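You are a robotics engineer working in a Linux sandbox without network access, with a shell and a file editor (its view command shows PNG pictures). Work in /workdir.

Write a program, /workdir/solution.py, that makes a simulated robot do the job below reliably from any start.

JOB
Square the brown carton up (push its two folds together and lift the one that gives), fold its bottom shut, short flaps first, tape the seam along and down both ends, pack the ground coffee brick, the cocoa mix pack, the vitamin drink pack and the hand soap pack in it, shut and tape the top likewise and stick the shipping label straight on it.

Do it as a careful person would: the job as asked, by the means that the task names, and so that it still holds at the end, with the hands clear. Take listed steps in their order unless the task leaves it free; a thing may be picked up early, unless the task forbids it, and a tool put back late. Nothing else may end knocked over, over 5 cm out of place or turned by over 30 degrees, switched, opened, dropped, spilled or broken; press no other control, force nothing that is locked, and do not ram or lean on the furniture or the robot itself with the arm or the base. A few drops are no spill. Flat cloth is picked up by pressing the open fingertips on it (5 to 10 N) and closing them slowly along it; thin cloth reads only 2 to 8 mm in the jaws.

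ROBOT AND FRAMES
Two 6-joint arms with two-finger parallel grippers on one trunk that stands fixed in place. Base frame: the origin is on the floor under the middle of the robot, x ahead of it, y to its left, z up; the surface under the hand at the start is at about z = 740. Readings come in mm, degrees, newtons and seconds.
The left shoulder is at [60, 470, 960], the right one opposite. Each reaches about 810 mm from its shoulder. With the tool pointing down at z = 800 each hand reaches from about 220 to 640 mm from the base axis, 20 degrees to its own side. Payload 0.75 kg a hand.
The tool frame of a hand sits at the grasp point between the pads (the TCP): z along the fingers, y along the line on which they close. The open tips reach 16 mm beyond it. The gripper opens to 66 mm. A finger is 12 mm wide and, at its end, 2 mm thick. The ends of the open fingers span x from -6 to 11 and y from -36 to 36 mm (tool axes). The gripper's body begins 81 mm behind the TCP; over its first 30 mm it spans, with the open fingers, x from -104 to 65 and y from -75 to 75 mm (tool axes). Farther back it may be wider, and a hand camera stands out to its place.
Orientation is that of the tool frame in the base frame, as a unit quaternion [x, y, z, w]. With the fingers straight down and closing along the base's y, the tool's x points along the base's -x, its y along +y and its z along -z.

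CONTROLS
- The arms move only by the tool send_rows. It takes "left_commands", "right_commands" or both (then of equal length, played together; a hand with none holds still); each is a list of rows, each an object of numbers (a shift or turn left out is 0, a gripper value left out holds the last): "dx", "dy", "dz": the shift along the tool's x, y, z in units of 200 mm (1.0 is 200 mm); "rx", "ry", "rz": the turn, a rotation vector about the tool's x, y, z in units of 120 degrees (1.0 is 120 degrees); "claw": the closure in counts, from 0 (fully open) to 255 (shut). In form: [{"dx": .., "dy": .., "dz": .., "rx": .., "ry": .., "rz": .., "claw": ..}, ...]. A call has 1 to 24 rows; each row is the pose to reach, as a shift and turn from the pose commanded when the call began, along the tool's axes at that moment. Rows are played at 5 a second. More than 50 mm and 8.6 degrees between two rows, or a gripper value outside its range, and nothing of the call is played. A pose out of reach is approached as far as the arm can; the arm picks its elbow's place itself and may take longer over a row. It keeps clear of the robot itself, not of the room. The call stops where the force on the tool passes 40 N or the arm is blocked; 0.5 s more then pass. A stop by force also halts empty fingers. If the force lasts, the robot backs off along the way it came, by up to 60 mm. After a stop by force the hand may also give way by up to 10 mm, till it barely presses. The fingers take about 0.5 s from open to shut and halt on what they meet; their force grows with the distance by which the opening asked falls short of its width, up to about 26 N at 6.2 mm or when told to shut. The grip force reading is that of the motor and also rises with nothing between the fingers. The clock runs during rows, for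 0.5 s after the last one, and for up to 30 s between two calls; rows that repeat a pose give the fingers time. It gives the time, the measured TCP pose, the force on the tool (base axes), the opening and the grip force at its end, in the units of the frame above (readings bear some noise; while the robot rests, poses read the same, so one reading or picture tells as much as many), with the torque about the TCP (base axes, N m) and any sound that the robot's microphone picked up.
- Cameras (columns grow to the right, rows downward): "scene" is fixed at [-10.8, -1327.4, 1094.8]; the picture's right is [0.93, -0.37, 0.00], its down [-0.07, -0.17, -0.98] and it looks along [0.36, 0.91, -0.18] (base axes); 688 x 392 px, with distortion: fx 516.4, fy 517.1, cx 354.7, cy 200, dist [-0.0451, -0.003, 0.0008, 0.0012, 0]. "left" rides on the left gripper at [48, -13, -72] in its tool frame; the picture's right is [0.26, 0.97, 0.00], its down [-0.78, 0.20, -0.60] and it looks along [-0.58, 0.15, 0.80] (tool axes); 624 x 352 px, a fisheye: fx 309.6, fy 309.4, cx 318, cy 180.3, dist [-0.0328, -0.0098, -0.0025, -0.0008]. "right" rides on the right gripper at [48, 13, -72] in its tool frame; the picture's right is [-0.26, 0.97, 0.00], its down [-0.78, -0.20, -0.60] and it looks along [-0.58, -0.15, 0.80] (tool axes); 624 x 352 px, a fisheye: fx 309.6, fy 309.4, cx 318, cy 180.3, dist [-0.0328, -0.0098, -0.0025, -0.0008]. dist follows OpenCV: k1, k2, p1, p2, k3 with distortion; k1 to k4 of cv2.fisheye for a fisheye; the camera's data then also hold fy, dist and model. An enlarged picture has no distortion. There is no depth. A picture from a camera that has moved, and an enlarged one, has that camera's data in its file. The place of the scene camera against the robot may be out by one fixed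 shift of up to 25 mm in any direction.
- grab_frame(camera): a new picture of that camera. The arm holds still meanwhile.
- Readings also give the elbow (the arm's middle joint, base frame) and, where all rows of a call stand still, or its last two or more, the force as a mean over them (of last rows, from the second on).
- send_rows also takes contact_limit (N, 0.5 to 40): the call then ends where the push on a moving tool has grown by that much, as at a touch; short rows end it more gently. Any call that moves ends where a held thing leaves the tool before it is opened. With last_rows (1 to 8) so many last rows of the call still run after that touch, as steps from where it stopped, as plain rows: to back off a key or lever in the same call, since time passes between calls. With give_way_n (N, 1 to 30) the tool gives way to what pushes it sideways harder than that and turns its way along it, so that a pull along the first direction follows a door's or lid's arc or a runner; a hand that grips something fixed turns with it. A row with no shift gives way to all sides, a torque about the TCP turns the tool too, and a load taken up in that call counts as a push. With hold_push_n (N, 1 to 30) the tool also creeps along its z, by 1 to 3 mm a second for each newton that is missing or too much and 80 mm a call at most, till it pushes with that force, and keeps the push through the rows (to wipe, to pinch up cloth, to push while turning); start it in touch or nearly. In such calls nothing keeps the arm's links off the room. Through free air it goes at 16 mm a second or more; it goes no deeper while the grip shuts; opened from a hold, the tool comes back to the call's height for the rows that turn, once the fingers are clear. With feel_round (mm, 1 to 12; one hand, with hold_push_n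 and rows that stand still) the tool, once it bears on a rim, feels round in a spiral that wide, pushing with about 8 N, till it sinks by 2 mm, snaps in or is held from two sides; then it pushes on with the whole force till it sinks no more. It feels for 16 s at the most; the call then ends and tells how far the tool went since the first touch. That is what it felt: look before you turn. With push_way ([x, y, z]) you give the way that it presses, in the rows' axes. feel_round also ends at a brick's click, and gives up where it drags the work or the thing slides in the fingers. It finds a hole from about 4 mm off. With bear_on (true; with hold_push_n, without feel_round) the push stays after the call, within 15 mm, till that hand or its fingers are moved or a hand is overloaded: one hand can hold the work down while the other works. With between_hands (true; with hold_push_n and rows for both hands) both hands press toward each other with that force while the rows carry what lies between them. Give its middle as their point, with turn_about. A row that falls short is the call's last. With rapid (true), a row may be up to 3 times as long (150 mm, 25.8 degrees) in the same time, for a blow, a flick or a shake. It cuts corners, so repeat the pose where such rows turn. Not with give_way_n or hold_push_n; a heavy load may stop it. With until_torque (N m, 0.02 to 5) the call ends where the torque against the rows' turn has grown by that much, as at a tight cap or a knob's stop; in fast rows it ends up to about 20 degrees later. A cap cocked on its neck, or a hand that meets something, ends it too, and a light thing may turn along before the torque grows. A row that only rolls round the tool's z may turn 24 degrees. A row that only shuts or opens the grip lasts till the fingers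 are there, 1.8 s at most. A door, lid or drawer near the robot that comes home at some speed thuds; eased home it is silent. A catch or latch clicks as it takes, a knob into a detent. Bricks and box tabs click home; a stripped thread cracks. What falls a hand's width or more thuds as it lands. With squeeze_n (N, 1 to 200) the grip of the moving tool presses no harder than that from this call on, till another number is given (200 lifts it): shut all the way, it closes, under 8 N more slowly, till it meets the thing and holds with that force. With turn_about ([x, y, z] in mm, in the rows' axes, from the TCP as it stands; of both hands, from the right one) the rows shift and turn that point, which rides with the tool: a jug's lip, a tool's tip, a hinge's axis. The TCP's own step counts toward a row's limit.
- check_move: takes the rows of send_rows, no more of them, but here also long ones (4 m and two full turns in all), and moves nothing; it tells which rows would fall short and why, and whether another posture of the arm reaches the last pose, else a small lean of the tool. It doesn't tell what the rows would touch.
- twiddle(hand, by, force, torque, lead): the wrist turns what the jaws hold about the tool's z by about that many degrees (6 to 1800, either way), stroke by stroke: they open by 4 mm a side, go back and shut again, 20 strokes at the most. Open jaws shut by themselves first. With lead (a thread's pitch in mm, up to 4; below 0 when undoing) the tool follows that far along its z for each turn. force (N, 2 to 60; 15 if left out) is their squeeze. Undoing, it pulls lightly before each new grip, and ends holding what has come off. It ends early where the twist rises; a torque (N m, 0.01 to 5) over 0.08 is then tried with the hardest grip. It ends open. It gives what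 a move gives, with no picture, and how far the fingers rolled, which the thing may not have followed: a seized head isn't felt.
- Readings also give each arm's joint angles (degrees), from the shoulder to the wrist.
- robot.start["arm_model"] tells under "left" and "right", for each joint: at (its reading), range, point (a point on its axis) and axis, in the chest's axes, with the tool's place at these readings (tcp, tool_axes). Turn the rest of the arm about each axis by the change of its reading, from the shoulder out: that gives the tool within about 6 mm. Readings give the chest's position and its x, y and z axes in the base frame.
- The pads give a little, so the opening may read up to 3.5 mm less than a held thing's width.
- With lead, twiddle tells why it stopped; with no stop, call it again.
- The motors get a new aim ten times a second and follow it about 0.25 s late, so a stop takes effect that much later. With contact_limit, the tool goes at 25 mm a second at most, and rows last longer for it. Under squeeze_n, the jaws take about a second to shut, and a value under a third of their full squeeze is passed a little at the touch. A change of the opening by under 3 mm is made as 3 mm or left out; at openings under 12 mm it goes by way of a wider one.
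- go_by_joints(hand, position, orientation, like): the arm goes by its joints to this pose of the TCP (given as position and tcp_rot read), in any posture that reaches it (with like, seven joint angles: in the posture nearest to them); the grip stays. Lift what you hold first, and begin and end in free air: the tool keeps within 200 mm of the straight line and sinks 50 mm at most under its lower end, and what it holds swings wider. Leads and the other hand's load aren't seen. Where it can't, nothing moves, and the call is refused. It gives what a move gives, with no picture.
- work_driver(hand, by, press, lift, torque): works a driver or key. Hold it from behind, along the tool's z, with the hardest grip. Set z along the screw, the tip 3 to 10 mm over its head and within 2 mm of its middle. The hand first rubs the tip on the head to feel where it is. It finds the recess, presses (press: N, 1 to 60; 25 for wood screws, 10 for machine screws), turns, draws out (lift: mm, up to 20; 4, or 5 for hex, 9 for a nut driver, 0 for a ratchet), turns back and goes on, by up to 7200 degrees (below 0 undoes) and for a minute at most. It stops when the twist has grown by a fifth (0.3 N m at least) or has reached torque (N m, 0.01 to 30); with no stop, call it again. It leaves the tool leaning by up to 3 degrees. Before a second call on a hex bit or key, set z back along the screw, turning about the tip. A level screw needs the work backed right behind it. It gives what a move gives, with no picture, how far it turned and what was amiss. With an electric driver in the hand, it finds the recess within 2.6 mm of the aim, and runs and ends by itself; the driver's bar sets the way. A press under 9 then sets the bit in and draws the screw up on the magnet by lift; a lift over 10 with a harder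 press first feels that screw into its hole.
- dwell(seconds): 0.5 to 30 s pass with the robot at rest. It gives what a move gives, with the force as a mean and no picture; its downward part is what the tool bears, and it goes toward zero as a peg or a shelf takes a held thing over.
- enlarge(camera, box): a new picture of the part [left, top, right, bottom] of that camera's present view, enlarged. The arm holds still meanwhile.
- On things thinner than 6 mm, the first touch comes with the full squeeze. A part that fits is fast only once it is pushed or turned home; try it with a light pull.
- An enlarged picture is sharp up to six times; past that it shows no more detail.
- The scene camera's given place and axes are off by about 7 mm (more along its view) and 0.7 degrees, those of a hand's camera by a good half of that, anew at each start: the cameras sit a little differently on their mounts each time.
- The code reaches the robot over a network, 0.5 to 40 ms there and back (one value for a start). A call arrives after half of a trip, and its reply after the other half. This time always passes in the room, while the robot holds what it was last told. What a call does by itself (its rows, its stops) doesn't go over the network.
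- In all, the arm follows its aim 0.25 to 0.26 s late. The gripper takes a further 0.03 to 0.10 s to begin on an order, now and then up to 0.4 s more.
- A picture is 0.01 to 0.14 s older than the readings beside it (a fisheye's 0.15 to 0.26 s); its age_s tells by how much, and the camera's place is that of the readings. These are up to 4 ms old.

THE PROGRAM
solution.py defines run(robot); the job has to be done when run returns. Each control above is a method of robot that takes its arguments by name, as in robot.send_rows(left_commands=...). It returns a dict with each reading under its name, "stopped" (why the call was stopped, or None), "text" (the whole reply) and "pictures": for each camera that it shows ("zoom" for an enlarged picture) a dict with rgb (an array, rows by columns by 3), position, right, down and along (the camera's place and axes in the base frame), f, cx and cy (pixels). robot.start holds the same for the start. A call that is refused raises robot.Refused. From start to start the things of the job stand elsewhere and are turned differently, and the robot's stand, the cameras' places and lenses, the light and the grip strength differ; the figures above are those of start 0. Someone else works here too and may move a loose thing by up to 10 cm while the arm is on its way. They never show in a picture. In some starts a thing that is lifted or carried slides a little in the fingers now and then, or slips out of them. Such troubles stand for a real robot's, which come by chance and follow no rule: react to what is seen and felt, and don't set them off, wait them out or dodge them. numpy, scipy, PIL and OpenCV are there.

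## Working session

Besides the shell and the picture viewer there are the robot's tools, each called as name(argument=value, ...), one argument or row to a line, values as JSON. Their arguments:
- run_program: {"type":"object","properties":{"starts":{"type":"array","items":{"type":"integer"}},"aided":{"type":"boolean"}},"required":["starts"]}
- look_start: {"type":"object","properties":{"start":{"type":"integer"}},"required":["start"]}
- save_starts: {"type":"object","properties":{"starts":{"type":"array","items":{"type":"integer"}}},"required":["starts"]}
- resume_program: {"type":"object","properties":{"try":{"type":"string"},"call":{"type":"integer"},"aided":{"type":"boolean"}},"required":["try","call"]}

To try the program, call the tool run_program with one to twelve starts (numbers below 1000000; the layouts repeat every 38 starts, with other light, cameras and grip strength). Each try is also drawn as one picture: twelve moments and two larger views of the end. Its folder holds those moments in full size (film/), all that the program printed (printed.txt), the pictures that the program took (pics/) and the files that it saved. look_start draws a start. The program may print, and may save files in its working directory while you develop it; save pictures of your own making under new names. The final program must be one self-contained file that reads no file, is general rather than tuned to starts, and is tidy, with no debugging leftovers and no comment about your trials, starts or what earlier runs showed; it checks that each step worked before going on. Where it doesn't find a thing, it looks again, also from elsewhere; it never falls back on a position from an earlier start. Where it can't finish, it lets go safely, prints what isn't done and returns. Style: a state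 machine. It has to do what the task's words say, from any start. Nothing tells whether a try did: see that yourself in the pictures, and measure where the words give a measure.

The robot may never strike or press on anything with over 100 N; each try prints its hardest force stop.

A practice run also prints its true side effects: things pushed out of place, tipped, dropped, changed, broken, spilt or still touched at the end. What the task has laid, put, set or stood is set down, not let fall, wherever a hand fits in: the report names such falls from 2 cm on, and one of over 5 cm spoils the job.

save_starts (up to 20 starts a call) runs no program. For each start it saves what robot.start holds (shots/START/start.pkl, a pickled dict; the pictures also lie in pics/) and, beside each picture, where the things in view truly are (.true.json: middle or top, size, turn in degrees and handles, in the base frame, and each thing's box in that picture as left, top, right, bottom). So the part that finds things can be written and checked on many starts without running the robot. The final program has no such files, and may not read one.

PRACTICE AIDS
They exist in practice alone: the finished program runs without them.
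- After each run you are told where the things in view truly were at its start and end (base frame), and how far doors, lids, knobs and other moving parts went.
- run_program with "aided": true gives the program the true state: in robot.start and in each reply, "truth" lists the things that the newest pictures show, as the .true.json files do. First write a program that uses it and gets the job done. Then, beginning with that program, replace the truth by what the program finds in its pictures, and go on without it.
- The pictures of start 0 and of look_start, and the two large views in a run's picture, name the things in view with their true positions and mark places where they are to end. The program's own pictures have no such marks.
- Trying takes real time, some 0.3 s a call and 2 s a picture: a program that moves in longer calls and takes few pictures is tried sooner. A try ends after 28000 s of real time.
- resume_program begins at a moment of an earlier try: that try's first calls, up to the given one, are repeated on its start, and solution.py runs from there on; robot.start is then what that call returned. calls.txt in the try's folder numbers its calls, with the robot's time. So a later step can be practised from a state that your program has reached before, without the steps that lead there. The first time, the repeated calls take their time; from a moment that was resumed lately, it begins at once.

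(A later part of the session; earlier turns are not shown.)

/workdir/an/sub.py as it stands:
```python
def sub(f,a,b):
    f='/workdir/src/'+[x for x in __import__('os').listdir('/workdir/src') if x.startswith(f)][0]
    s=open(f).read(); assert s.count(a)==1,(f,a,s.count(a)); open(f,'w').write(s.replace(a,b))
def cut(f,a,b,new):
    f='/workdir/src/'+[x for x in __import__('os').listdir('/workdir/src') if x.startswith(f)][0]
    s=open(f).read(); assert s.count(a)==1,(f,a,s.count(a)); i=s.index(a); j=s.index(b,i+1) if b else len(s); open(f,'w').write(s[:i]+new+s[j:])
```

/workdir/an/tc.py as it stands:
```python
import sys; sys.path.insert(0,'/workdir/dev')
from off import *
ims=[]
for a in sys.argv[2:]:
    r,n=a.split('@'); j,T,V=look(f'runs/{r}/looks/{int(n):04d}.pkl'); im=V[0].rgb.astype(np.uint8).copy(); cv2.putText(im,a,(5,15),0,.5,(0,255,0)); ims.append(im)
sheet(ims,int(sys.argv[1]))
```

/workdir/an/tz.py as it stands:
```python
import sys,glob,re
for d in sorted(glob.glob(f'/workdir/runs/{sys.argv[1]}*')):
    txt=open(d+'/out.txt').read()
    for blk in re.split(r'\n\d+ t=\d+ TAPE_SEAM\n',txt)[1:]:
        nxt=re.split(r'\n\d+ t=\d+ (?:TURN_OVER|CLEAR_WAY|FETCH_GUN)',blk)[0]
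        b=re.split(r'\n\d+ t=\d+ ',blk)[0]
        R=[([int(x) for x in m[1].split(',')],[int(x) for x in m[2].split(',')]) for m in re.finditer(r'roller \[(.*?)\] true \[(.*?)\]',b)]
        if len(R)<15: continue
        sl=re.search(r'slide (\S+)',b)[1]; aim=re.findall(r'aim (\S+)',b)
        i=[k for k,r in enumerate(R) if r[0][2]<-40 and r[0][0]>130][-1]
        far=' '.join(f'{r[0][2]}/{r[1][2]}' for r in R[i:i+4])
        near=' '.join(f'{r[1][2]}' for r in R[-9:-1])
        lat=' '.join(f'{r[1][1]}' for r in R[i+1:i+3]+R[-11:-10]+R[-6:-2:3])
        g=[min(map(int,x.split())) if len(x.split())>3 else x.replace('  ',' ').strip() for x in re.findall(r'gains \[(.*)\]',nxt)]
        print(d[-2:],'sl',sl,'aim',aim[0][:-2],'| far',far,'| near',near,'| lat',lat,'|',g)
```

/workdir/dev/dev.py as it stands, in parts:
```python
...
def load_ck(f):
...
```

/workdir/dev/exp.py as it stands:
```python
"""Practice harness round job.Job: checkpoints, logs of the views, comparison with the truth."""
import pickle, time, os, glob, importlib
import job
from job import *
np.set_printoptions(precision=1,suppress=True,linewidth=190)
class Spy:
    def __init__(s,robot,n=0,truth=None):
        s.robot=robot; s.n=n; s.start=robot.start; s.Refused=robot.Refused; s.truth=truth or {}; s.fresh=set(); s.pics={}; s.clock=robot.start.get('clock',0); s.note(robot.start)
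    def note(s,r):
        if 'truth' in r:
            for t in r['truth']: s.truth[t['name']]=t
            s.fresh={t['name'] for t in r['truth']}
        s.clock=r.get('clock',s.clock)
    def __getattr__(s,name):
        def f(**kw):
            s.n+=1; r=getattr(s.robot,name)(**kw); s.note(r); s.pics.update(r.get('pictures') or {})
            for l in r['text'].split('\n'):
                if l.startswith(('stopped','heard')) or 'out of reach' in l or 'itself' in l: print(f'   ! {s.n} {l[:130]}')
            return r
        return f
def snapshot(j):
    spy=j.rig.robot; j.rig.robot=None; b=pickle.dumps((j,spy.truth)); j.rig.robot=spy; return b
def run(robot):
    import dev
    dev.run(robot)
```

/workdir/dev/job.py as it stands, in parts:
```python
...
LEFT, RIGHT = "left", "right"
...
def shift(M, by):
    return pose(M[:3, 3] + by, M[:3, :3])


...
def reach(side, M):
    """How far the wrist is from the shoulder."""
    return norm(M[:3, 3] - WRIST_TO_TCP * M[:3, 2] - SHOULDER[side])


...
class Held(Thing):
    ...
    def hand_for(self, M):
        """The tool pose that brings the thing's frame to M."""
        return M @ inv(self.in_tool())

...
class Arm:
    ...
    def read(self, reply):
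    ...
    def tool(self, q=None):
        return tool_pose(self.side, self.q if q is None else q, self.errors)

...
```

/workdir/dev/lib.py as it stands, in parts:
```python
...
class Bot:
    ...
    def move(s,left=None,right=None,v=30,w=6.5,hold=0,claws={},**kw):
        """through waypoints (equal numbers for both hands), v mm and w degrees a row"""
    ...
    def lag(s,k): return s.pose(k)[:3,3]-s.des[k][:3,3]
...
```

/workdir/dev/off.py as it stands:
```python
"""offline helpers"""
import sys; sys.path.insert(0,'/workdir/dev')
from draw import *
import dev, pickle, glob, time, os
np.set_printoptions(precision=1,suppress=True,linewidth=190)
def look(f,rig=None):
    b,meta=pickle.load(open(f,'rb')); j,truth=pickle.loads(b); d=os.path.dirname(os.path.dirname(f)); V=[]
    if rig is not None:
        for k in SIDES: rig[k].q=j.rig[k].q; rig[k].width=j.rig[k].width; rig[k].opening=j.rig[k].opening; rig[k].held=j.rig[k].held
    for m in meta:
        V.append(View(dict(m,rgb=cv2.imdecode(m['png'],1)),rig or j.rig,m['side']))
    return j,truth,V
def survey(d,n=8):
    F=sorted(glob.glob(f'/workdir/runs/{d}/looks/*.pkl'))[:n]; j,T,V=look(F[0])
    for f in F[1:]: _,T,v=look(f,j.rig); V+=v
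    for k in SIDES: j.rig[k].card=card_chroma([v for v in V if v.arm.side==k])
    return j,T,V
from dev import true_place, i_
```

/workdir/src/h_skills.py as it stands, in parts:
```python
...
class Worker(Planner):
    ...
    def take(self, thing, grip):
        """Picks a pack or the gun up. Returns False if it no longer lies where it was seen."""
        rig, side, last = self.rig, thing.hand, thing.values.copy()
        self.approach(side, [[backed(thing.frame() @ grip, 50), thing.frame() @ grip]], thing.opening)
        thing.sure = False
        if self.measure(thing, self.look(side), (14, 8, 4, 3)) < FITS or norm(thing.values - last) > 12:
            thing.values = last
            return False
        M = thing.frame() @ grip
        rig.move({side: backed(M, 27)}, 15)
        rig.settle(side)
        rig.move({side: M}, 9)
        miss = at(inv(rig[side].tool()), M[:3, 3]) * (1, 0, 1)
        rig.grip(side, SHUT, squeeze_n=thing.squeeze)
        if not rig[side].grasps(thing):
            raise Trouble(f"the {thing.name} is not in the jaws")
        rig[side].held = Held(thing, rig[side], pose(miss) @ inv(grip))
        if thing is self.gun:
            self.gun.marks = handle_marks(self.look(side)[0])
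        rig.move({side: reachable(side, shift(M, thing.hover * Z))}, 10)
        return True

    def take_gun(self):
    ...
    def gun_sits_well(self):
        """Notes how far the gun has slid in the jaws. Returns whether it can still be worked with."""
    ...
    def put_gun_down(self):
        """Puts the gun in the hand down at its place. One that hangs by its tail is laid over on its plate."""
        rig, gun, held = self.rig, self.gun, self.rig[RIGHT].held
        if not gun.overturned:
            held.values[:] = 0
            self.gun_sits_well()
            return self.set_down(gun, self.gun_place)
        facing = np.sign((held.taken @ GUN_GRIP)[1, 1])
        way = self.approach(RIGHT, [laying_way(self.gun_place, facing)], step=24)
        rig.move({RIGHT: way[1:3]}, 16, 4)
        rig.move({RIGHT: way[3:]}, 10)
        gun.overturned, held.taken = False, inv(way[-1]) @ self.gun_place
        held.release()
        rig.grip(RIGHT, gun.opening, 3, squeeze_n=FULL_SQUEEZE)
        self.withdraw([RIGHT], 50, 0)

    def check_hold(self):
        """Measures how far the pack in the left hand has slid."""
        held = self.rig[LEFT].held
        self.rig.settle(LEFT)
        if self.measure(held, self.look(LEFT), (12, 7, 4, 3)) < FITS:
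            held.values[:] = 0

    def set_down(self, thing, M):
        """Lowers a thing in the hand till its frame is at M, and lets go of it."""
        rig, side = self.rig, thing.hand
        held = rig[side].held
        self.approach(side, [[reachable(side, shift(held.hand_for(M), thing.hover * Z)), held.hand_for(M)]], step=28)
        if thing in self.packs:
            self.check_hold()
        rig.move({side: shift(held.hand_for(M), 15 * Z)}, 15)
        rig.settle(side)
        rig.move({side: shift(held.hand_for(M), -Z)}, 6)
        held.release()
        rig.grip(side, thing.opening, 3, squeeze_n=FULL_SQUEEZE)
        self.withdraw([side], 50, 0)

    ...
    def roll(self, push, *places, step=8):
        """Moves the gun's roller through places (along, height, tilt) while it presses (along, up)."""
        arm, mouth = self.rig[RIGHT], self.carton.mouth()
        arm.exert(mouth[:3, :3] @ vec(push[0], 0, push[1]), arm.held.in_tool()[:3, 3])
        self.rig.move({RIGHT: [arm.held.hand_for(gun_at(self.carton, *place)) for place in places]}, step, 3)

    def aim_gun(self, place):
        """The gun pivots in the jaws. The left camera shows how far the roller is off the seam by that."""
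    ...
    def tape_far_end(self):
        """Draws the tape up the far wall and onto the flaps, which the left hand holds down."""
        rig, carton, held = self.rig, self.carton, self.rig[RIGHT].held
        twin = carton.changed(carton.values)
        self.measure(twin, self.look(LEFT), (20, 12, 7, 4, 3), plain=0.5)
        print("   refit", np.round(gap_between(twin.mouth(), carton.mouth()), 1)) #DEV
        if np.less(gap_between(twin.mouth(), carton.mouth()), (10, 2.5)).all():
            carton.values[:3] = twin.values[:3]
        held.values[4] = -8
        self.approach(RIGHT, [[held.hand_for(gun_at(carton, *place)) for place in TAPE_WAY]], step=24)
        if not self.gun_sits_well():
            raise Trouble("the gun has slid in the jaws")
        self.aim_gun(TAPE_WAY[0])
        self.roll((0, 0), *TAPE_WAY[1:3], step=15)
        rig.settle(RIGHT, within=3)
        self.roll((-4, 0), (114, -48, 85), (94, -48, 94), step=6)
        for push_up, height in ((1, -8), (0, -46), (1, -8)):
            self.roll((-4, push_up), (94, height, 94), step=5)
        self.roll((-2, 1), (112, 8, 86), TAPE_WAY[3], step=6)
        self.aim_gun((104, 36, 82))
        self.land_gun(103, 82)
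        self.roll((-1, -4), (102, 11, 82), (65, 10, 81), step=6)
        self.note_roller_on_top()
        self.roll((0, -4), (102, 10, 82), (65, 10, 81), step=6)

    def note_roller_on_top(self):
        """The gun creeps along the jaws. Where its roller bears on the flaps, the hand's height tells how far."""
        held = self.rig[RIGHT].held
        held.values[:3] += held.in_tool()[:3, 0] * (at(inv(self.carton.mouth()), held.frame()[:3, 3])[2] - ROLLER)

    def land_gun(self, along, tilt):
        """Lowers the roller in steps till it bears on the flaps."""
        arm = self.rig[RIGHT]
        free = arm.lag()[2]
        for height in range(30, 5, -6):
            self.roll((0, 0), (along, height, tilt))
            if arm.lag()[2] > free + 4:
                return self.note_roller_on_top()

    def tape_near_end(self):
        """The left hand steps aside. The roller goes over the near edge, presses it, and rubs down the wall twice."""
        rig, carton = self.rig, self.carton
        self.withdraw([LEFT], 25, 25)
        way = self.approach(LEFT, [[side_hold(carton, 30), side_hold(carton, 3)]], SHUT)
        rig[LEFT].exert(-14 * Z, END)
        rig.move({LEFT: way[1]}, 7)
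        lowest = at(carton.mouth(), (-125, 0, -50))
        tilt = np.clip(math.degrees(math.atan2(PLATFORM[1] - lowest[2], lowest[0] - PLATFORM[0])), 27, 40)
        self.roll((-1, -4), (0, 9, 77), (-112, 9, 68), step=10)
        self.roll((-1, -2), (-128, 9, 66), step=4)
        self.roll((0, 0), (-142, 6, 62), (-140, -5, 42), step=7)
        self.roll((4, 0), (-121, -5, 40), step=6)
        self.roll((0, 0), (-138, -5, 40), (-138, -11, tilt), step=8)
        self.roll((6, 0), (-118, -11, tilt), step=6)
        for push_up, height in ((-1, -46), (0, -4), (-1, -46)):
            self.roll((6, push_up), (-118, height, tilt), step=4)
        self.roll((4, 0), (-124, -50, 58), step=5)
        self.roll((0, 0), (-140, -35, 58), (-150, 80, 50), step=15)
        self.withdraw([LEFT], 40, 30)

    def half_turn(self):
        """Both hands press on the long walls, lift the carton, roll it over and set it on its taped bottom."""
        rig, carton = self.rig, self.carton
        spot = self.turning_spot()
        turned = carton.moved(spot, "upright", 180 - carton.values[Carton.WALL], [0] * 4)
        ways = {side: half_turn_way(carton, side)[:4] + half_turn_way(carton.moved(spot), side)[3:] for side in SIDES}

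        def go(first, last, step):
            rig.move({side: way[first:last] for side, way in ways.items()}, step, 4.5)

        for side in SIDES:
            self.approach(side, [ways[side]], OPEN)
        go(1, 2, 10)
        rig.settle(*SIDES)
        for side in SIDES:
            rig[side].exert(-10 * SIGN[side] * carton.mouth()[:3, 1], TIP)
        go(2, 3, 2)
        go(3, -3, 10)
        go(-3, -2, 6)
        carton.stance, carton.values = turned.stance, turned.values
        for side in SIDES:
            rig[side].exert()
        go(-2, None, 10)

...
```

```bash
cd /workdir && sed -n '/^719 t/,/^748/p' runs/122_start53/out.txt | head -16 | cut -c1-170; echo; sed -n '/^6[0-9][0-9] t=.* TAPE_SEAM/,/^719/p' runs/122_start53/out.txt | grep -v "rip" | cut -c1-130 | tail -32; python3 an/tz.py 122 | cut -c1-200
```

```text
719 t=1254 PUT_GUN_BACK
   slide 1 -3
   ! 729 stopped in row 3 (right hand): the force on the tool passed its limit at 40 N (the readings are from after the stop); the commande
PUT_GUN_BACK: stopped in row 3 (right hand): the force on the tool passed its limit at 40 N (the readings are from after the stop); the commanded pose is now the measured
729 t=1274 RECOVER
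734 t=1280 PUT_GUN_BACK
   slide -27 31
  745 see tape g 61/72 [740,-521,10] by [1,0,0] err[0,5,0]
745 t=1294 CHECK_TAPE
  751 insp 0.79 uprig [388,-63,-16,92,90,90,90,90] err [0,3,0,0,0,0,0,0] 
   gains [58 50 51]
   gains [32 28 29]
   gains [34 13 20 30 39 43 47 46 51 48 50 45]
760 t=1318 CLEAR_WAY
  766 insp 0.77 uprig [388,-63,-16,92,90,90,90,90] err [0,3,0,0,0,0,0,0] 
  770 see label  33/64 [655,92,-23] by [-4,-2,2] err[-1,4,0]

  688 roller [108,5,32] true [112,20,28] tilt 85 lag [-4,5,-4] w21.7 box [-4,-4,0,92]
  689 roller [103,2,30] true [108,17,28] tilt 83 lag [1,2,-6] w21.7 box [-4,-4,0,92]
  690 roller [104,0,34] true [109,16,31] tilt 82 lag [0,0,-2] w21.7 box [-4,-4,0,92]
   aim -15.0
  693 roller [105,1,39] true [108,3,36] tilt 82 lag [-1,0,3] w21.7 box [-4,-4,0,92]
   aim -1.0
  696 roller [104,1,34] true [107,3,30] tilt 82 lag [-1,0,4] w21.7 box [-4,-4,0,92]
  697 roller [103,1,28] true [109,3,25] tilt 82 lag [-1,0,4] w21.7 box [-4,-4,0,92]
  698 roller [103,0,24] true [107,0,20] tilt 82 lag [-1,0,6] w21.7 box [-4,-4,0,92]
  699 roller [103,1,18] true [109,3,15] tilt 82 lag [-1,0,6] w21.7 box [-4,-4,0,92]
  700 roller [104,3,16] true [109,5,13] tilt 82 lag [0,1,10] w21.7 box [-4,-4,0,92]
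  701 roller [62,0,12] true [64,1,13] tilt 82 lag [-2,-1,2] w21.7 box [-4,-4,0,92]
  702 roller [66,-1,13] true [70,1,12] tilt 81 lag [0,-1,3] w21.7 box [-4,-5,0,92]
  703 l[-74,2,45] lag[-1,-2,-3] F[5,-5,-2] w66  T[404,10,792] yaw -16 tilt 90 bB90 bT90 fB90 fT90 lB90 lT90 lW88 rB90 rT90
  704 l[2,116,60] lag[-19,59,32] F[-6,2,0] w0  T[404,10,792] yaw -16 tilt 90 bB90 bT90 fB90 fT90 lB90 lT90 lW88 rB90 rT90
  705 l[20,52,30] lag[0,0,0] F[-8,3,0] w0  T[404,10,792] yaw -16 tilt 90 bB90 bT90 fB90 fT90 lB90 lT90 lW88 rB90 rT90
  706 l[18,56,1] lag[-1,4,-2] F[-3,5,24] w0  T[405,9,792] yaw -16 tilt 90 bB90 bT90 fB90 fT90 lB90 lT90 lW88 rB90 rT90
  707 roller [-120,-1,10] true [-117,2,10] tilt 70 lag [-3,-2,2] w21.7 box [-3,-6,0,92]
  708 roller [-134,-1,8] true [-130,3,8] tilt 67 lag [-3,-2,0] w21.7 box [-3,-6,0,92]
  709 roller [-141,0,-1] true [-138,4,-1] tilt 42 lag [-1,-2,5] w21.7 box [-3,-7,0,92]
  710 roller [-121,2,5] true [-121,3,5] tilt 39 lag [-3,-1,8] w22.0 box [-2,-6,0,92]
  711 roller [-139,0,-5] true [-139,2,-7] tilt 28 lag [0,-1,6] w22.0 box [-2,-6,0,92]
  712 roller [-118,-2,-5] true [-126,0,-16] tilt 31 lag [-3,-2,3] w23.1 box [-2,-6,0,92]
  713 roller [-117,-1,-41] true [-127,-2,-53] tilt 32 lag [1,-1,4] w23.1 box [-2,-6,0,92]
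  714 roller [-115,-2,-2] true [-127,-3,-15] tilt 33 lag [2,-2,1] w23.1 box [-2,-6,0,92]
  715 roller [-115,-2,-41] true [-126,-3,-55] tilt 33 lag [2,-1,4] w23.4 box [-2,-6,0,92]
   ! 716 heard: snap
  716 roller [-117,-2,-45] true [-133,1,-51] tilt 62 lag [1,-1,3] w23.4 box [-2,-6,0,92]
  717 roller [-150,0,82] true [-167,4,74] tilt 56 lag [-1,-1,1] w23.4 box [-2,-6,0,92]
  718 l[21,77,62] lag[1,-1,-2] F[-1,0,-2] w0  T[406,8,792] yaw -16 tilt 90 bB90 bT90 fB90 fT90 lB90 lT90 lW88 rB90 rT90
  719 l[-90,447,212] lag[1,-2,-1] F[6,-1,2] w0  T[406,8,792] yaw -16 tilt 90 bB90 bT90 fB90 fT90 lB90 lT90 lW88 rB90 rT90
719 t=1254 PUT_GUN_BACK
49 sl -2 aim 24 | far -48/-48 -48/-52 -9/-15 -46/-51 | near -5 -10 -16 -19 -57 -15 -57 -52 | lat 2 0 7 4 4 | ['25 39 44', '27 25 21', 10]
49 sl 2 aim 21 | far -47/-48 -46/-50 -9/-15 -45/-50 | near -6 -8 -18 -21 -56 -18 -59 -54 | lat 7 8 -2 -14 -23 | ['53 49 44', '30 24 15', 15]
50 sl 3 aim 6 | far -46/-40 -46/-46 -9/-10 -45/-45 | near -3 -6 -13 -15 -50 -12 -52 -52 | lat 4 1 3 2 -2 | ['49 61 57', '25 23 23', 10]
50 sl -2 aim 26 | far -48/-47 -45/-50 -11/-17 -45/-51 | near -1 4 -7 -10 -48 -11 -51 -53 | lat 10 7 4 2 3 | ['54 48 45', '27 28 26', 14]
51 sl -2 aim 24 | far -48/-56 -48/-62 -9/-24 -45/-60 | near -6 -12 -22 -22 -61 -24 -64 -55 | lat 6 6 -2 -11 -13 | ['20 32 50', '43 39 38', 10]
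51 sl -3 aim 26 | far -47/-50 -47/-54 -9/-16 -45/-53 | near -3 4 -9 -13 -51 -14 -52 -52 | lat 3 3 0 -6 -6 | ['58 50 46', '51 49 49', 17]
52 sl 2 aim 11 | far -50/-43 -49/-48 -11/-11 -47/-47 | near 6 13 -1 5 2 10 -30 -36 | lat 0 1 -1 -1 -19 | ['54 53 50', '40 0 0', '61 1 0', 0, 0]
52 sl 1 aim 20 | far -48/-45 -48/-50 -9/-11 -45/-47 | near -2 -8 -15 -18 -55 -15 -55 -52 | lat 1 4 -3 -11 -11 | ['50 50 49', '32 30 29', 13]
52 sl 3 aim 3 | far -48/-42 -48/-47 -11/-10 -46/-45 | near -4 0 -12 -16 -53 -14 -54 -53 | lat 7 5 2 -2 -4 | ['51 50 50', '38 33 39', 10]
53 sl 0 aim 28 | far -47/-48 -48/-54 -12/-18 -45/-51 | near -4 3 -10 -17 -55 -17 -55 -50 | lat 2 1 1 -13 -20 | ['39 43 49', '31 30 29', 14]
53 sl -1 aim 27 | far -48/-50 -47/-52 -12/-18 -44/-51 | near -1 5 -7 -16 -53 -15 -55 -51 | lat 6 8 2 0 -3 | ['58 50 51', '32 28 29', 13]
54 sl 7 aim -27 | far -49/-51 -48/-56 -7/-15 -47/-56 | near -4 -11 -23 -20 -57 -16 -59 -49 | lat -4 -4 1 -17 -27 | ['58 57 56', '27 28 3', '59 57 3', 13]
54 sl 8 aim -28 | far -48/-44 -45/-47 -5/-6 -42/-44 | near -7 -16 -26 -32 -66 -26 -67 -57 | lat -1 0 -3 -19 -24 | ['59 58 57', '27 25 25', 13]
54 sl 6 aim -26 | far -48/-45 -47/-50 -7/-10 -45/-48 | near -3 3 -11 -18 -56 -15 -54 -51 | lat 1 1 0 -1 -2 | ['54 54 51', '33 30 30', 14]
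55 sl 5 aim -7 | far -46/-46 -45/-50 -7/-11 -48/-53 | near -3 1 -11 -15 -53 -13 -53 -53 | lat -2 0 2 -4 -4 | ['30 26 20', '45 43 41', 11]
55 sl 12 aim -29 | far -51/-58 -47/-60 -11/-25 -45/-58 | near -6 -19 -26 -33 -69 -30 -69 -59 | lat 2 0 7 -21 -39 | ['57 52 50', '48 48 22', 17]
56 sl -2 aim 26 | far -48/-50 -49/-56 -9/-17 -46/-53 | near -8 -8 -18 -15 -53 -15 -56 -52 | lat 1 0 1 -6 -8 | ['33 39 50', '35 32 30', 14]
56 sl -1 aim 27 | far -48/-49 -47/-54 -8/-16 -44/-52 | near -7 -8 -14 -16 -53 -16 -55 -52 | lat 5 5 -2 -4 -12 | ['47 45 46', '30 29 24', 14]
```

```bash
cd /workdir && cat an/tz.py; p(){ awk -v k=$2 '/ t=.* TAPE_SEAM/{n++; on=(n==k)} / t=.* PUT_GUN/{on=0} on' runs/122_start$1/out.txt | grep -v " l\[" | tail -$3 | cut -c1-110; echo; }; p 52 1 22; p 54 1 17; p 55 2 17; grep -n "^72[2-9]" runs/122_start53/calls.txt | cut -c1-200
```

```text
import sys,glob,re
for d in sorted(glob.glob(f'/workdir/runs/{sys.argv[1]}*')):
    txt=open(d+'/out.txt').read()
    for blk in re.split(r'\n\d+ t=\d+ TAPE_SEAM\n',txt)[1:]:
        nxt=re.split(r'\n\d+ t=\d+ (?:TURN_OVER|CLEAR_WAY|FETCH_GUN)',blk)[0]
        b=re.split(r'\n\d+ t=\d+ ',blk)[0]
        R=[([int(x) for x in m[1].split(',')],[int(x) for x in m[2].split(',')]) for m in re.finditer(r'roller \[(.*?)\] true \[(.*?)\]',b)]
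        if len(R)<15: continue
        sl=re.search(r'slide (\S+)',b)[1]; aim=re.findall(r'aim (\S+)',b)
        i=[k for k,r in enumerate(R) if r[0][2]<-40 and r[0][0]>130][-1]
        far=' '.join(f'{r[0][2]}/{r[1][2]}' for r in R[i:i+4])
        near=' '.join(f'{r[1][2]}' for r in R[-9:-1])
        lat=' '.join(f'{r[1][1]}' for r in R[i+1:i+3]+R[-11:-10]+R[-6:-2:3])
        g=[min(map(int,x.split())) if len(x.split())>3 else x.replace('  ',' ').strip() for x in re.findall(r'gains \[(.*)\]',nxt)]
        print(d[-2:],'sl',sl,'aim',aim[0][:-2],'| far',far,'| near',near,'| lat',lat,'|',g)
  234 roller [103,1,35] true [101,5,38] tilt 82 lag [-1,1,-1] w21.9 box [-4,-1,0,66]
   aim -4.0
  237 roller [104,1,33] true [101,2,36] tilt 82 lag [0,0,3] w21.9 box [-4,-1,0,66]
  238 roller [58,-3,2] true [55,0,25] tilt 82 lag [-3,0,-8] w21.9 box [-4,-2,0,66]
  239 roller [64,-3,2] true [62,0,14] tilt 81 lag [1,0,-8] w21.9 box [-4,-2,0,66]
   ! 240 heard: snap, rip
   ! 244 heard: snap
  244 roller [-119,-5,3] true [-126,-1,14] tilt 70 lag [-1,-2,-5] w21.8 box [-3,-3,0,66]
  245 roller [-133,-1,5] true [-141,3,15] tilt 67 lag [-2,-1,-3] w21.8 box [-3,-3,0,66]
  246 roller [-137,-1,-2] true [-149,3,6] tilt 42 lag [2,-2,3] w21.8 box [-3,-3,0,66]
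   ! 247 heard: rip
  247 roller [-108,-2,5] true [-119,1,13] tilt 37 lag [6,0,4] w21.8 box [-3,-3,0,66]
  248 roller [-136,-1,-6] true [-148,4,-1] tilt 26 lag [2,-1,4] w21.8 box [-3,-3,0,66]
  249 roller [-109,-3,0] true [-122,-1,5] tilt 24 lag [5,0,4] w21.9 box [-4,-2,0,66]
  250 roller [-111,10,-10] true [-122,0,2] tilt 18 lag [-4,3,20] w22.4 box [-3,-2,0,66]
   ! 251 heard: rip
  251 roller [-103,-4,6] true [-119,-13,10] tilt 24 lag [9,-1,2] w21.9 box [-3,-2,0,66]
   ! 252 heard: rip, rip
  252 roller [-108,-2,-36] true [-126,-19,-30] tilt 25 lag [6,0,5] w21.8 box [-2,-1,0,66]
   ! 253 heard: snap
  253 roller [-114,-3,-48] true [-129,-19,-36] tilt 57 lag [4,-1,-1] w22.1 box [-2,-1,0,66]
  254 roller [-148,-1,82] true [-166,-14,92] tilt 51 lag [1,-1,2] w22.1 box [-2,-1,0,66]

   ! 313 heard: rip, rip
  313 roller [67,-1,12] true [68,-7,13] tilt 81 lag [2,-1,2] w21.8 box [-2,0,0,66]
   ! 318 heard: rip, rip, rip
  318 roller [-116,1,11] true [-111,1,12] tilt 69 lag [-1,0,2] w21.8 box [-3,-4,-1,66]
  319 roller [-133,0,5] true [-129,0,5] tilt 67 lag [-1,1,-4] w21.8 box [-3,-4,-1,66]
  320 roller [-139,2,-4] true [-136,-1,-4] tilt 42 lag [0,1,1] w21.8 box [-3,-4,-1,66]
   ! 321 heard: rip
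  321 roller [-113,-1,0] true [-125,-10,-11] tilt 44 lag [4,1,1] w23.0 box [-3,-4,-1,66]
  322 roller [-138,0,-9] true [-148,-10,-23] tilt 33 lag [0,1,1] w23.0 box [-3,-4,-1,66]
   ! 323 heard: rip
  323 roller [-113,-1,-3] true [-125,-17,-20] tilt 33 lag [2,0,3] w23.2 box [-3,-3,-1,66]
  324 roller [-111,-5,-40] true [-128,-26,-57] tilt 33 lag [4,-2,3] w23.2 box [-2,-3,0,66]
  325 roller [-111,-1,2] true [-131,-22,-16] tilt 34 lag [4,0,3] w23.2 box [-1,-3,0,66]
  326 roller [-110,-4,-41] true [-131,-27,-59] tilt 34 lag [6,-1,2] w23.2 box [-1,-3,0,66]
   ! 327 heard: snap
  327 roller [-112,0,-43] true [-137,-23,-49] tilt 63 lag [4,0,4] w23.5 box [-1,-3,0,66]
  328 roller [-149,1,81] true [-170,-21,73] tilt 57 lag [-1,1,0] w23.0 box [-1,-3,0,66]

  706 roller [86,-5,17] true [114,-2,11] tilt 70 lag [9,-5,7] w22.9 box [3,-1,0,92]
   ! 710 heard: rip, rip, rip, rip
  710 roller [-113,1,16] true [-89,7,12] tilt 62 lag [0,-2,8] w22.6 box [3,-2,0,92]
   ! 711 heard: rip
  711 roller [-129,2,16] true [-107,9,12] tilt 60 lag [-1,-1,7] w22.6 box [3,-2,0,92]
  712 roller [-139,0,1] true [-131,1,-6] tilt 42 lag [2,-1,6] w21.5 box [3,-2,0,92]
   ! 713 heard: rip
  713 roller [-118,0,1] true [-126,-2,-19] tilt 45 lag [2,0,5] w22.9 box [4,-2,0,92]
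  714 roller [-136,0,-6] true [-139,-2,-26] tilt 35 lag [2,0,5] w22.9 box [4,-2,0,92]
   ! 715 heard: rip
  715 roller [-114,-2,-5] true [-129,-21,-33] tilt 38 lag [2,-1,4] w23.7 box [4,-3,0,92]
  716 roller [-112,-3,-40] true [-130,-32,-69] tilt 38 lag [5,-1,5] w24.1 box [4,-3,0,92]
  717 roller [-110,-3,0] true [-131,-35,-30] tilt 39 lag [7,-1,3] w24.1 box [5,-2,0,92]
  718 roller [-110,-4,-39] true [-132,-39,-69] tilt 39 lag [7,-1,5] w24.1 box [5,-2,0,92]
   ! 719 heard: snap
  719 roller [-117,1,-41] true [-149,-36,-59] tilt 65 lag [1,-1,7] w24.1 box [5,-2,0,92]
  720 roller [-148,1,83] true [-162,-23,66] tilt 55 lag [2,0,3] w22.2 box [5,-2,0,92]

722:722 1260.7 s send_rows
723:723 1266.0 s send_rows
724:724 1267.2 s send_rows
725:725 1270.6 s send_rows
726:726 1271.4 s send_rows
727:727 1272.1 s send_rows
728:728 1272.8 s send_rows
729:729 1274.0 s send_rows
```

```bash
cd /workdir && ls runs/122_start53/looks | tail -22 | tr '\n' ' '; python3 an/tc.py 2 122_start53@721 122_start53@736 122_start53@745 122_start53@659 2>&1 | tail -1
```

```text
0667.pkl 0669.pkl 0674.pkl 0677.pkl 0681.pkl 0692.pkl 0695.pkl 0721.pkl 0736.pkl 0745.pkl 0748.pkl 0751.pkl 0754.pkl 0757.pkl 0760.pkl 0763.pkl 0766.pkl 0770.pkl 0783.pkl 0811.pkl 0814.pkl 0817.pkl FileNotFoundError: [Errno 2] No such file or directory: 'runs/122_start53/looks/0659.pkl'
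```

```bash
cd /workdir && python3 an/tc.py 2 122_start53@721 122_start53@736 122_start53@745 122_start53@667; python3 - <<'E'
import sys; sys.path.insert(0,'/workdir/dev')
from off import *
for f in ('ck/0729_RECOVER_t1274.pkl',):
    j,T=dev.load_ck('/workdir/runs/122_start53/'+f); a=j.rig[RIGHT]
    print(T['red tape gun'],j.gun_place[:3,3],a.tool()[:3,3],a.force,a.q,reach(RIGHT,a.tool()),a.held.values,a.trim, a.held.hand_for(j.gun_place)[:3,3], [ (b[0][:3,3]) for b in j.leaflet])
E
grep -n "tape g" runs/122_start53/out.txt
```

```text
{'name': 'red tape gun', 'centre': [573.0, -505.0, 769.0], 'size': [307.0, 125.0, 58.0], 'yaw': 9.0, 'tilt': 0, 'foot_top_z': [740.0, 798.0], 'handles': [[483.0, -537.0, 769.0]]} [ 719.3 -522.4  769. ] [ 546.1 -523.9  785.9] [-4.9  2.2 11. ] [ -9.6  29.6 112.8  53.1  12.1 103.4] 386.4653605117257 [0.7 0.  0.4 0.  0.  0. ] [ 0.4  3.5  0.6 -0.4  0.5 -0.3] [ 535.2 -522.1  760.4] [array([ 925.7, -440. ,  857.8]), array([ 917.7, -356. ,  857.8]), array([ 913.7, -272. ,  857.8]), array([ 909.7, -188. ,  857.8]), array([ 901.7, -104. ,  857.8])]
2:  39 see tape g 60/70 [719,-522,11] by [-1,0,1] err[2,5,1]
51:  287 see tape g 59/70 [719,-522,11] by [1,0,1] err[2,5,1]
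52:  290 see tape g 62/96 [721,-523,10] by [1,-1,0] err[3,5,0]
116:  365 see tape g 59/70 [723,-522,10] by [0,0,0] err[2,5,0]
176:  655 see tape g 60/70 [723,-523,10] by [1,-1,0] err[1,5,0]
177:  658 see tape g 59/93 [725,-523,10] by [2,0,0] err[3,5,0]
247:  745 see tape g 61/72 [740,-521,10] by [1,0,0] err[0,5,0]
```

View /workdir/pics/s.png

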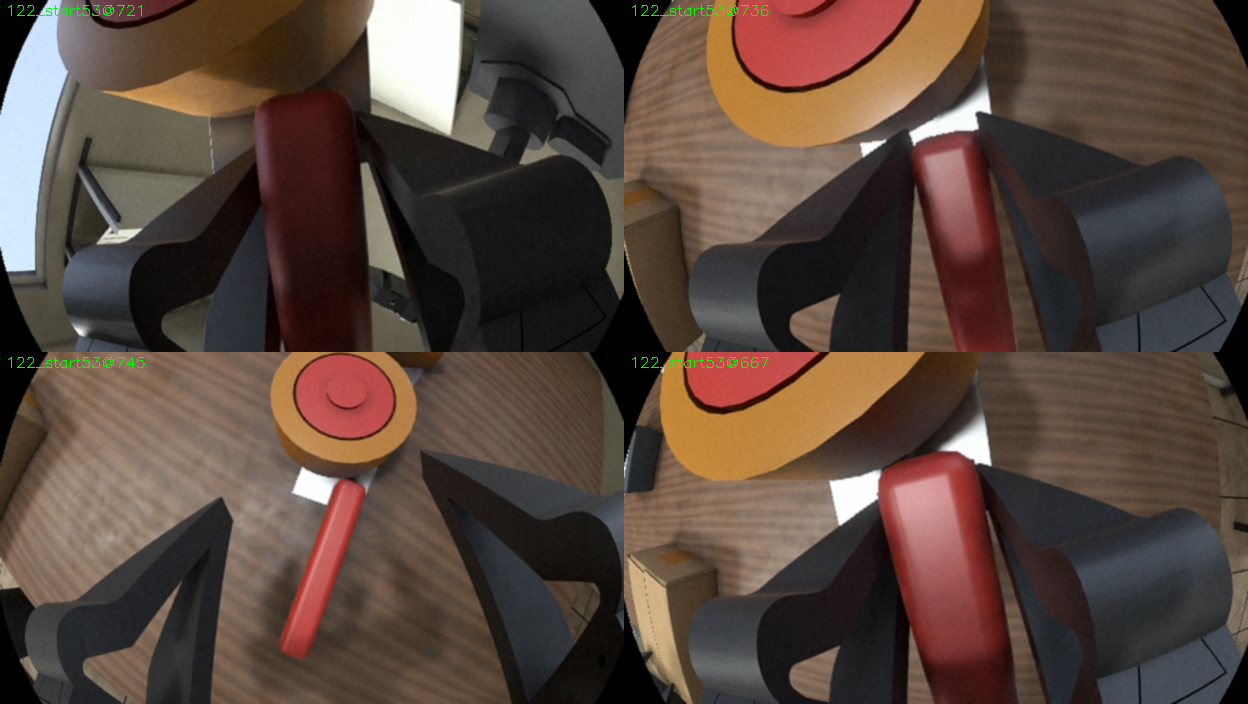

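```bash
cd /workdir && grep -n "heard" src/*.py; python3 - <<'E'
import glob,re
for d in sorted(glob.glob('runs/122*')+glob.glob('runs/116*')):
    txt=open(d+'/out.txt').read()
    for blk in re.split(r'\n\d+ t=\d+ TAPE_SEAM\n',txt)[1:]:
        b=re.split(r'\n\d+ t=\d+ ',blk)[0]
        R=[(int(m[1]),[int(x) for x in m[2].split(',')]) for m in re.finditer(r'(\d+) roller \[.*?\] true \[(.*?)\]',b)]
        if len(R)<15: continue
        H={int(m[1]):m[2].count('rip') for m in re.finditer(r'! (\d+) heard: (.*)',b)}
        g=re.findall(r'gains \[(.*)\]',blk)[1:2]
        print(d[-2:],' '.join(f"{r[1]},{r[2]}{'*'*H.get(n,0)}" for n,r in R[-9:-1]),g)
E
```

```text
src/c_rig.py:195:        self.heard = []
src/c_rig.py:208:        self.heard += [line for line in reply["text"].split("\n") if line.startswith("heard")]
40 3,-2 1,1* 0,-13 -6,-17 -5,-55** -4,-14 -5,-58 -3,-53 [' 7  3 46']
40 3,-3 0,-12 3,-21 -2,-23* -5,-61* -4,-21* -7,-62* -3,-55 [' 3  2 47']
40 3,-4 2,2 1,-13 -5,-21* -9,-55* -8,-16* -10,-57** -7,-51 [' 4  2 47']
40 0,-3 -1,3 -2,-11 -21,-24* -28,-60 -30,-18 -32,-59 -26,-49 [' 7  1 51']
40 -4,-3 -5,-14* -4,-21 -19,-24* -30,-55* -29,-18 -36,-56 -33,-53 ['64 64 20']
41 -4,-5 -4,-10* -3,-18 -9,-23* -9,-60* -5,-16* -9,-62* -8,-52 ['36 33 34']
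41 -4,-4 -4,-11* -3,-18 -10,-18 -12,-56** -8,-15** -11,-58** -4,-53 ['39 36 40']
42 1,-1 -1,2 -4,-12 -7,-16* -7,-51* -8,-13** -7,-53** -7,-52 ['58 55 55']
42 1,-2 1,3 -3,-9 -5,-16* -6,-52*** -5,-14** -4,-54** -3,-52 ['62 60 61']
42 2,-3 2,-9* 1,-17 -1,-20 -1,-56*** -3,-17** -2,-55** 0,-54 ['63 62 63']
44 2,-2 -1,2 -4,-10 -8,-16* -9,-52* -6,-14** -10,-56* -7,-50 ['39 39 38']
45 5,-4 4,-7* 3,-12 -2,-13 -1,-49* -3,-11** -2,-54* -2,-52 ['32 28 30']
45 3,-3 6,4 1,-8 -1,-16* -4,-54** -5,-13** -5,-53** -2,-52 ['34 28 27']
46 1,0 2,4 -1,-7 -7,-16* -6,-53* -10,-14** -11,-55* -4,-48 ['40 41 39']
46 8,3 4,6 1,-5 -4,-14* -6,-52** -6,-12** -8,-52*** -5,-50 ['48 44 53']
48 0,-4 -1,-6* 2,-14 -6,-15 -6,-55* -6,-14** -5,-55** -5,-52 ['37 33 33']
48 4,-2 4,-1* 2,-10 -2,-12 -1,-50* -1,-9** -3,-51** 1,-50 ['46 45 40']
49 2,-5 4,-10* 3,-16 4,-19* 3,-57* 4,-15* 4,-57* 6,-52 ['27 25 21']
49 -3,-6 -7,-8* -6,-18 -14,-21* -17,-56 -21,-18 -23,-59 -18,-54 ['30 24 15']
50 5,-3 3,-6* 4,-13 2,-15 -1,-50* 0,-12** -2,-52** 1,-52 ['25 23 23']
50 8,-1 7,4 5,-7 2,-10* 3,-48* 0,-11* 3,-51** 4,-53 ['27 28 26']
51 7,-6 -4,-12 -4,-22 -11,-22* -11,-61* -14,-24* -13,-64* -11,-55 ['43 39 38']
51 1,-3 2,4 -1,-9 -6,-13* -5,-51** -5,-14** -6,-52*** -5,-52 ['51 49 49']
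52 3,6 1,13* 4,-1 -1,5 0,2 -13,10* -19,-30** -19,-36 ['40  0  0']
52 -4,-2 -8,-8* -9,-15 -11,-18 -11,-55* -11,-15* -11,-55** -10,-52 ['32 30 29']
52 1,-4 0,0* 2,-12 -2,-16 -4,-53* -3,-14 -4,-54** 2,-53 ['38 33 39']
53 -1,-4 -2,3 -4,-10 -13,-17* -15,-55** -18,-17 -20,-55 -16,-50 ['31 30 29']
53 4,-1 3,5 2,-7 0,-16* -2,-53** -3,-15** -3,-55*** 1,-51 ['32 28 29']
54 -1,-4 -10,-11* -10,-23 -17,-20* -26,-57 -22,-16 -27,-59 -23,-49 ['27 28  3']
54 -2,-7 -12,-16 -11,-26 -19,-32* -21,-66* -21,-26* -24,-67 -17,-57 ['27 25 25']
54 1,-3 2,3 0,-11 -1,-18* -4,-56 -1,-15*** -2,-54* -1,-51 ['33 30 30']
55 1,-3 2,1* -1,-11 -4,-15* -3,-53** -4,-13* -4,-53** -2,-53 ['45 43 41']
55 1,-6 -2,-19* -2,-26 -21,-33* -32,-69 -35,-30 -39,-69 -36,-59 ['48 48 22']
56 4,-8 -2,-8* 0,-18 -6,-15 -6,-53* -6,-15** -8,-56* -5,-52 ['35 32 30']
56 0,-7 -1,-8* 0,-14 -4,-16 -8,-53** -10,-16* -12,-55** -9,-52 ['30 29 24']
```

```bash
cd /workdir && p(){ awk -v k=$2 '/ t=.* TAPE_SEAM/{n++; on=(n==k)} / t=.* PUT_GUN/{on=0} on' runs/122_start$1/out.txt | grep -v " l\[" | head -$3 | cut -c1-110; echo; }; p 55 2 36 | tail -27; python3 - <<'E'
import glob,re
for d in sorted(glob.glob('runs/122*')):
    txt=open(d+'/out.txt').read()
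    for blk in re.split(r'\n\d+ t=\d+ TAPE_SEAM\n',txt)[1:]:
        b=re.split(r'\n\d+ t=\d+ ',blk)[0]
        R=re.findall(r'roller \[(.*?)\] true \[(.*?)\] tilt (\d+) lag \[(.*?)\]',b)
        if len(R)<15: continue
        print(d[-2:],' | '.join(f"{r[0]} {r[1]} {r[2]} {r[3].split(',')[2]}" for r in R[-14:-10]))
E
```

```text
  688 roller [148,2,-45] true [149,3,-53] tilt 84 lag [2,2,4] w21.8 box [3,-1,0,92]
  689 roller [144,-1,-51] true [145,1,-58] tilt 85 lag [0,0,-3] w21.8 box [3,-1,0,92]
   ! 690 heard: rip
  690 roller [100,-1,-47] true [125,2,-60] tilt 85 lag [2,-1,2] w23.3 box [3,-1,0,92]
   ! 691 heard: snap, rip
  691 roller [97,-2,-11] true [125,0,-25] tilt 85 lag [2,-1,-3] w23.7 box [3,-1,0,92]
   ! 692 heard: rip, snap, rip
  692 roller [97,-2,-45] true [124,-1,-58] tilt 86 lag [3,-2,2] w23.7 box [3,-1,0,92]
   ! 693 heard: snap, rip
  693 roller [97,-2,-11] true [124,-2,-25] tilt 86 lag [3,-2,-3] w23.7 box [3,-1,0,92]
  694 roller [108,4,33] true [112,4,22] tilt 83 lag [-6,3,-2] w21.8 box [3,-1,0,92]
  695 roller [103,0,31] true [108,-1,20] tilt 81 lag [0,1,-5] w21.8 box [3,-1,0,92]
  696 roller [102,-2,31] true [108,-4,20] tilt 81 lag [0,0,-5] w21.8 box [3,-1,0,92]
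  697 roller [104,1,37] true [110,-1,27] tilt 81 lag [0,1,1] w21.8 box [3,-1,0,92]
   aim 4.0
  700 roller [104,0,32] true [108,4,22] tilt 81 lag [1,0,2] w21.8 box [3,-1,0,92]
  701 roller [105,1,27] true [111,5,16] tilt 80 lag [1,0,3] w21.8 box [3,-1,0,92]
  702 roller [105,0,23] true [111,2,12] tilt 81 lag [2,-1,5] w21.8 box [3,-1,0,92]
   ! 703 heard: rip
  703 roller [114,0,17] true [118,3,7] tilt 79 lag [5,-2,5] w21.8 box [3,-1,0,92]
  704 roller [117,-2,12] true [123,2,2] tilt 79 lag [6,-3,7] w21.8 box [3,-1,0,92]
   ! 705 heard: rip
  705 roller [86,-7,16] true [117,-3,8] tilt 70 lag [9,-5,6] w23.3 box [3,-1,0,92]
  706 roller [86,-5,17] true [114,-2,11] tilt 70 lag [9,-5,7] w22.9 box [3,-1,0,92]
   ! 710 heard: rip, rip, rip, rip
  710 roller [-113,1,16] true [-89,7,12] tilt 62 lag [0,-2,8] w22.6 box [3,-2,0,92]

49 103,3,16 111,6,13 81 4 | 63,1,14 68,2,13 81 4 | 67,1,13 71,3,13 80 3 | -112,1,13 -107,7,12 67 4
49 62,0,13 67,0,12 81 3 | 67,-1,13 72,0,12 80 3 | -58,-2,13 -56,-2,12 71 6 | -120,-3,7 -121,-2,6 70 -1
50 102,3,10 99,2,13 82 5 | 62,-1,10 60,-2,13 81 0 | 68,-2,13 67,-2,13 80 3 | -119,-2,8 -121,3,7 69 0
50 62,0,13 60,3,12 81 3 | 67,-1,13 65,1,12 81 3 | -61,1,13 -66,6,13 72 6 | -119,-1,9 -122,4,9 69 1
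51 103,1,24 110,4,13 81 6 | 62,-1,13 68,1,13 81 3 | 66,-1,12 67,-4,13 82 2 | -117,1,10 -116,-2,11 70 2
51 102,2,17 105,2,13 82 5 | 61,0,13 63,0,12 81 3 | 68,-2,12 66,-2,12 81 3 | -119,-2,9 -121,0,10 70 1
52 104,1,33 101,2,36 82 3 | 58,-3,2 55,0,25 82 -8 | 64,-3,2 62,0,14 81 -8 | -119,-5,3 -126,-1,14 70 -5
52 103,6,12 104,5,13 81 6 | 63,2,13 63,1,13 81 3 | 68,0,13 69,-2,12 80 3 | -119,1,9 -120,-3,8 69 1
52 103,1,9 98,1,13 82 3 | 61,-1,9 57,2,12 81 -1 | 66,-1,13 65,2,13 80 3 | -118,-1,11 -120,2,10 68 2
53 105,5,15 106,4,12 81 10 | 64,-2,13 64,-5,13 81 3 | 69,-3,13 69,-7,12 80 3 | -120,-2,7 -120,1,8 70 -1
53 104,3,16 109,5,13 82 10 | 62,0,12 64,1,13 82 2 | 66,-1,13 70,1,12 81 3 | -120,-1,10 -117,2,10 70 2
54 105,2,18 111,-2,13 81 6 | 63,1,13 65,-2,13 81 3 | 67,-1,12 68,-7,13 81 2 | -116,1,11 -111,1,12 69 2
54 102,1,12 104,2,13 81 6 | 61,-1,13 63,1,13 81 3 | 64,-1,13 65,-1,13 81 3 | -121,-2,5 -122,-3,6 70 -3
54 103,1,16 105,0,16 81 4 | 60,-1,9 62,0,12 81 -1 | 64,-2,13 66,-1,12 81 3 | -119,-2,8 -120,0,9 70 0
55 105,3,15 103,2,13 81 9 | 64,0,13 62,1,13 81 3 | 69,-2,13 67,-4,12 80 3 | -117,-3,8 -120,2,8 69 0
55 117,-2,12 123,2,2 79 7 | 86,-7,16 117,-3,8 70 6 | 86,-5,17 114,-2,11 70 7 | -113,1,16 -89,7,12 62 8
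56 102,3,21 103,5,16 82 3 | 62,-1,10 62,2,13 81 0 | 67,0,13 66,2,12 80 3 | -121,-2,8 -123,1,8 70 0
56 61,3,13 59,4,13 81 3 | 67,1,12 65,2,12 81 3 | -65,4,13 -73,9,12 74 6 | -121,-4,1 -126,-2,1 70 -7
```

```bash
cd /workdir && python3 - <<'E'
import sys; sys.path.insert(0,'an')
from sub import *
cut('h','''        self.aim_gun((104, 36, 82))''','''    def note_roller_on_top''','''        self.aim_gun((104, 36, 82))
        self.land_gun(90, 82)
        for along in (70, 101, 65):
            self.roll((0, -4), (along, 10, 82), step=6)
            self.note_roller_on_top()

''')
cut('h','''        arm = self.rig[RIGHT]
        free = arm.lag()[2]''','''    def tape_near_end''','''        lags = []
        for height in range(30, 5, -6):
            self.roll((0, 0), (along, height, tilt))
            lags.append(self.rig[RIGHT].lag()[2])
            if lags[-1] > lags[0] + 4:
                return self.note_roller_on_top()

''')
cut('h','''        self.roll((0, 0), (-138, -5, 40), (-138, -11, tilt), step=8)''','''        self.roll((4, 0), (-124, -50, 58)''','''        self.roll((0, 0), (-138, -5, 40))
        if not self.rub_near_wall(tilt):
            self.roll((0, 0), (-140, -46, tilt))
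            rig[RIGHT].held.values[4] += 7     # pressed on this wall, the gun pivots toward the hand
            self.rub_near_wall(tilt)
''')
sub('h','''    def half_turn(self):''','''    def rub_near_wall(self, tilt):
        """Rubs down the near wall twice. Returns whether the roller kept to its track, where the tape is heard to rip."""
        self.roll((0, 0), (-138, -11, tilt))
        self.roll((6, 0), (-118, -11, tilt), step=6)
        self.roll((6, -1), (-118, -46, tilt), step=4)
        self.rig.heard = ""
        for push_up, height in ((0, -4), (-1, -46)):
            self.roll((6, push_up), (-118, height, tilt), step=4)
        return "rip" in self.rig.heard

    def half_turn(self):''')
sub('h','''The roller goes over the near edge, presses it, and rubs down the wall twice."""''','''The roller goes over the near edge, presses it, rubs the wall and cuts the tape."""''')
sub('c','''        self.heard = []
''','''        self.heard = ""
''')
sub('c','''        self.heard += [line for line in reply["text"].split("\\n") if line.startswith("heard")]''','''        self.heard += " ".join(line for line in reply["text"].split("\\n") if line.startswith("heard"))''')
sub('h','''        if thing in self.packs:
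            self.check_hold()
        rig.move({side: shift(held.hand_for(M), 15 * Z)}, 15)''','''        if thing is self.gun:
            self.gun_sits_well()
        else:
            self.check_hold()
        rig.move({side: shift(held.hand_for(M), 15 * Z)}, 15)''')
sub('h','''            held.values[:] = 0
            self.gun_sits_well()
            return self.set_down''','''            held.values[3:] = 0
            return self.set_down''')
E
grep -n "heard" dev/exp.py dev/lib.py | head; sed -n '/def put_gun_down/,/facing = /p' src/h_skills.py; awk '/ t=.* SLIDE_CARTON/{on=1} / t=.* STAND_UP/{on=0} on' runs/122_start51/out.txt | cut -c1-140 | head -50
```

```text
dev/exp.py:18:                if l.startswith(('stopped','heard')) or 'out of reach' in l or 'itself' in l: print(f'   ! {s.n} {l[:130]}')
    def put_gun_down(self):
        """Puts the gun in the hand down at its place. One that hangs by its tail is laid over on its plate."""
        rig, gun, held = self.rig, self.gun, self.rig[RIGHT].held
        if not gun.overturned:
            held.values[3:] = 0
            return self.set_down(gun, self.gun_place)
        facing = np.sign((held.taken @ GUN_GRIP)[1, 1])
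100 t=185 SLIDE_CARTON
  103 see carton 77/79 [380,-202,23,2,0,0,0,0] by [-2,5,-2,0,0,0,0,0] err[0,1,0]
108 t=198 SLIDE_CARTON
  111 see carton 95/99 [331,-184,23,2,0,0,0,0] by [-2,-4,3,0,0,0,0,0] err[-1,-1,1]
119 t=222 SLIDE_CARTON
  122 see carton 69/69 [334,-117,-31,2,0,0,0,0] by [-2,3,-1,0,0,0,0,0] err[-2,0,0]
130 t=246 SLIDE_CARTON
  133 see carton 72/75 [401,-83,-84,2,0,0,0,0] by [-2,1,1,0,0,0,0,0] err[-2,2,1]
141 t=261 SLIDE_CARTON
  144 see carton 77/78 [360,-122,-84,2,0,0,0,0] by [0,1,1,0,0,0,0,0] err[-1,2,1]
144 t=264 SQUARE_UP
169 t=310 CHECK_SQUARE
  175 insp 0.92 flat [358,-135,-84,2,0,0,0,0] err [-1,2,1,0,0,0,0,0] 
175 t=317 SLIDE_CARTON
  178 see carton 85/96 [358,-136,-84,2,0,0,0,0] by [0,3,1,0,0,0,0,0] err[-1,1,1]
178 t=323 SQUARE_UP
SQUARE_UP: the carton did not open
193 t=348 RECOVER
201 t=363 CHECK_SQUARE
  207 see carton 152/156 [356,-145,-83,2,0,0,0,0] by [-2,-9,1,0,0,0,0,0] err[-1,1,1]
  207 see carton BAD 11/125 [373,-139,-81,81,0,0,0,0] by [15,-3,3,-3,0,0,0,0] err[16,7,3]
  207 see carton BAD 14/136 [335,-161,-79,57,0,0,0,0] by [-23,-26,4,2,0,0,0,0] err[-22,-15,5]
  207 see carton BAD 18/177 [381,-146,-95,27,0,0,0,0] by [23,-11,-11,-1,0,0,0,0] err[24,0,-11]
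  207 see carton 152/156 [356,-145,-83,2,0,0,0,0] by [-2,-9,1,0,0,0,0,0] err[-1,1,1]
  207 insp 0.97 flat [356,-145,-83,2,0,0,0,0] err [-1,1,1,0,0,0,0,0] 
207 t=370 SLIDE_CARTON
  210 see carton 79/82 [356,-145,-83,2,0,0,0,0] by [2,8,-3,0,0,0,0,0] err[-1,1,1]
216 t=383 SLIDE_CARTON
  219 see carton 80/84 [357,-130,-82,2,0,0,0,0] by [3,3,-2,0,0,0,0,0] err[-1,1,1]
219 t=386 SQUARE_UP
244 t=432 CHECK_SQUARE
  250 insp 0.70 tube [354,-143,-83,81,0,0,0,0] err [-1,-8,0,3,0,0,0,0] 
```

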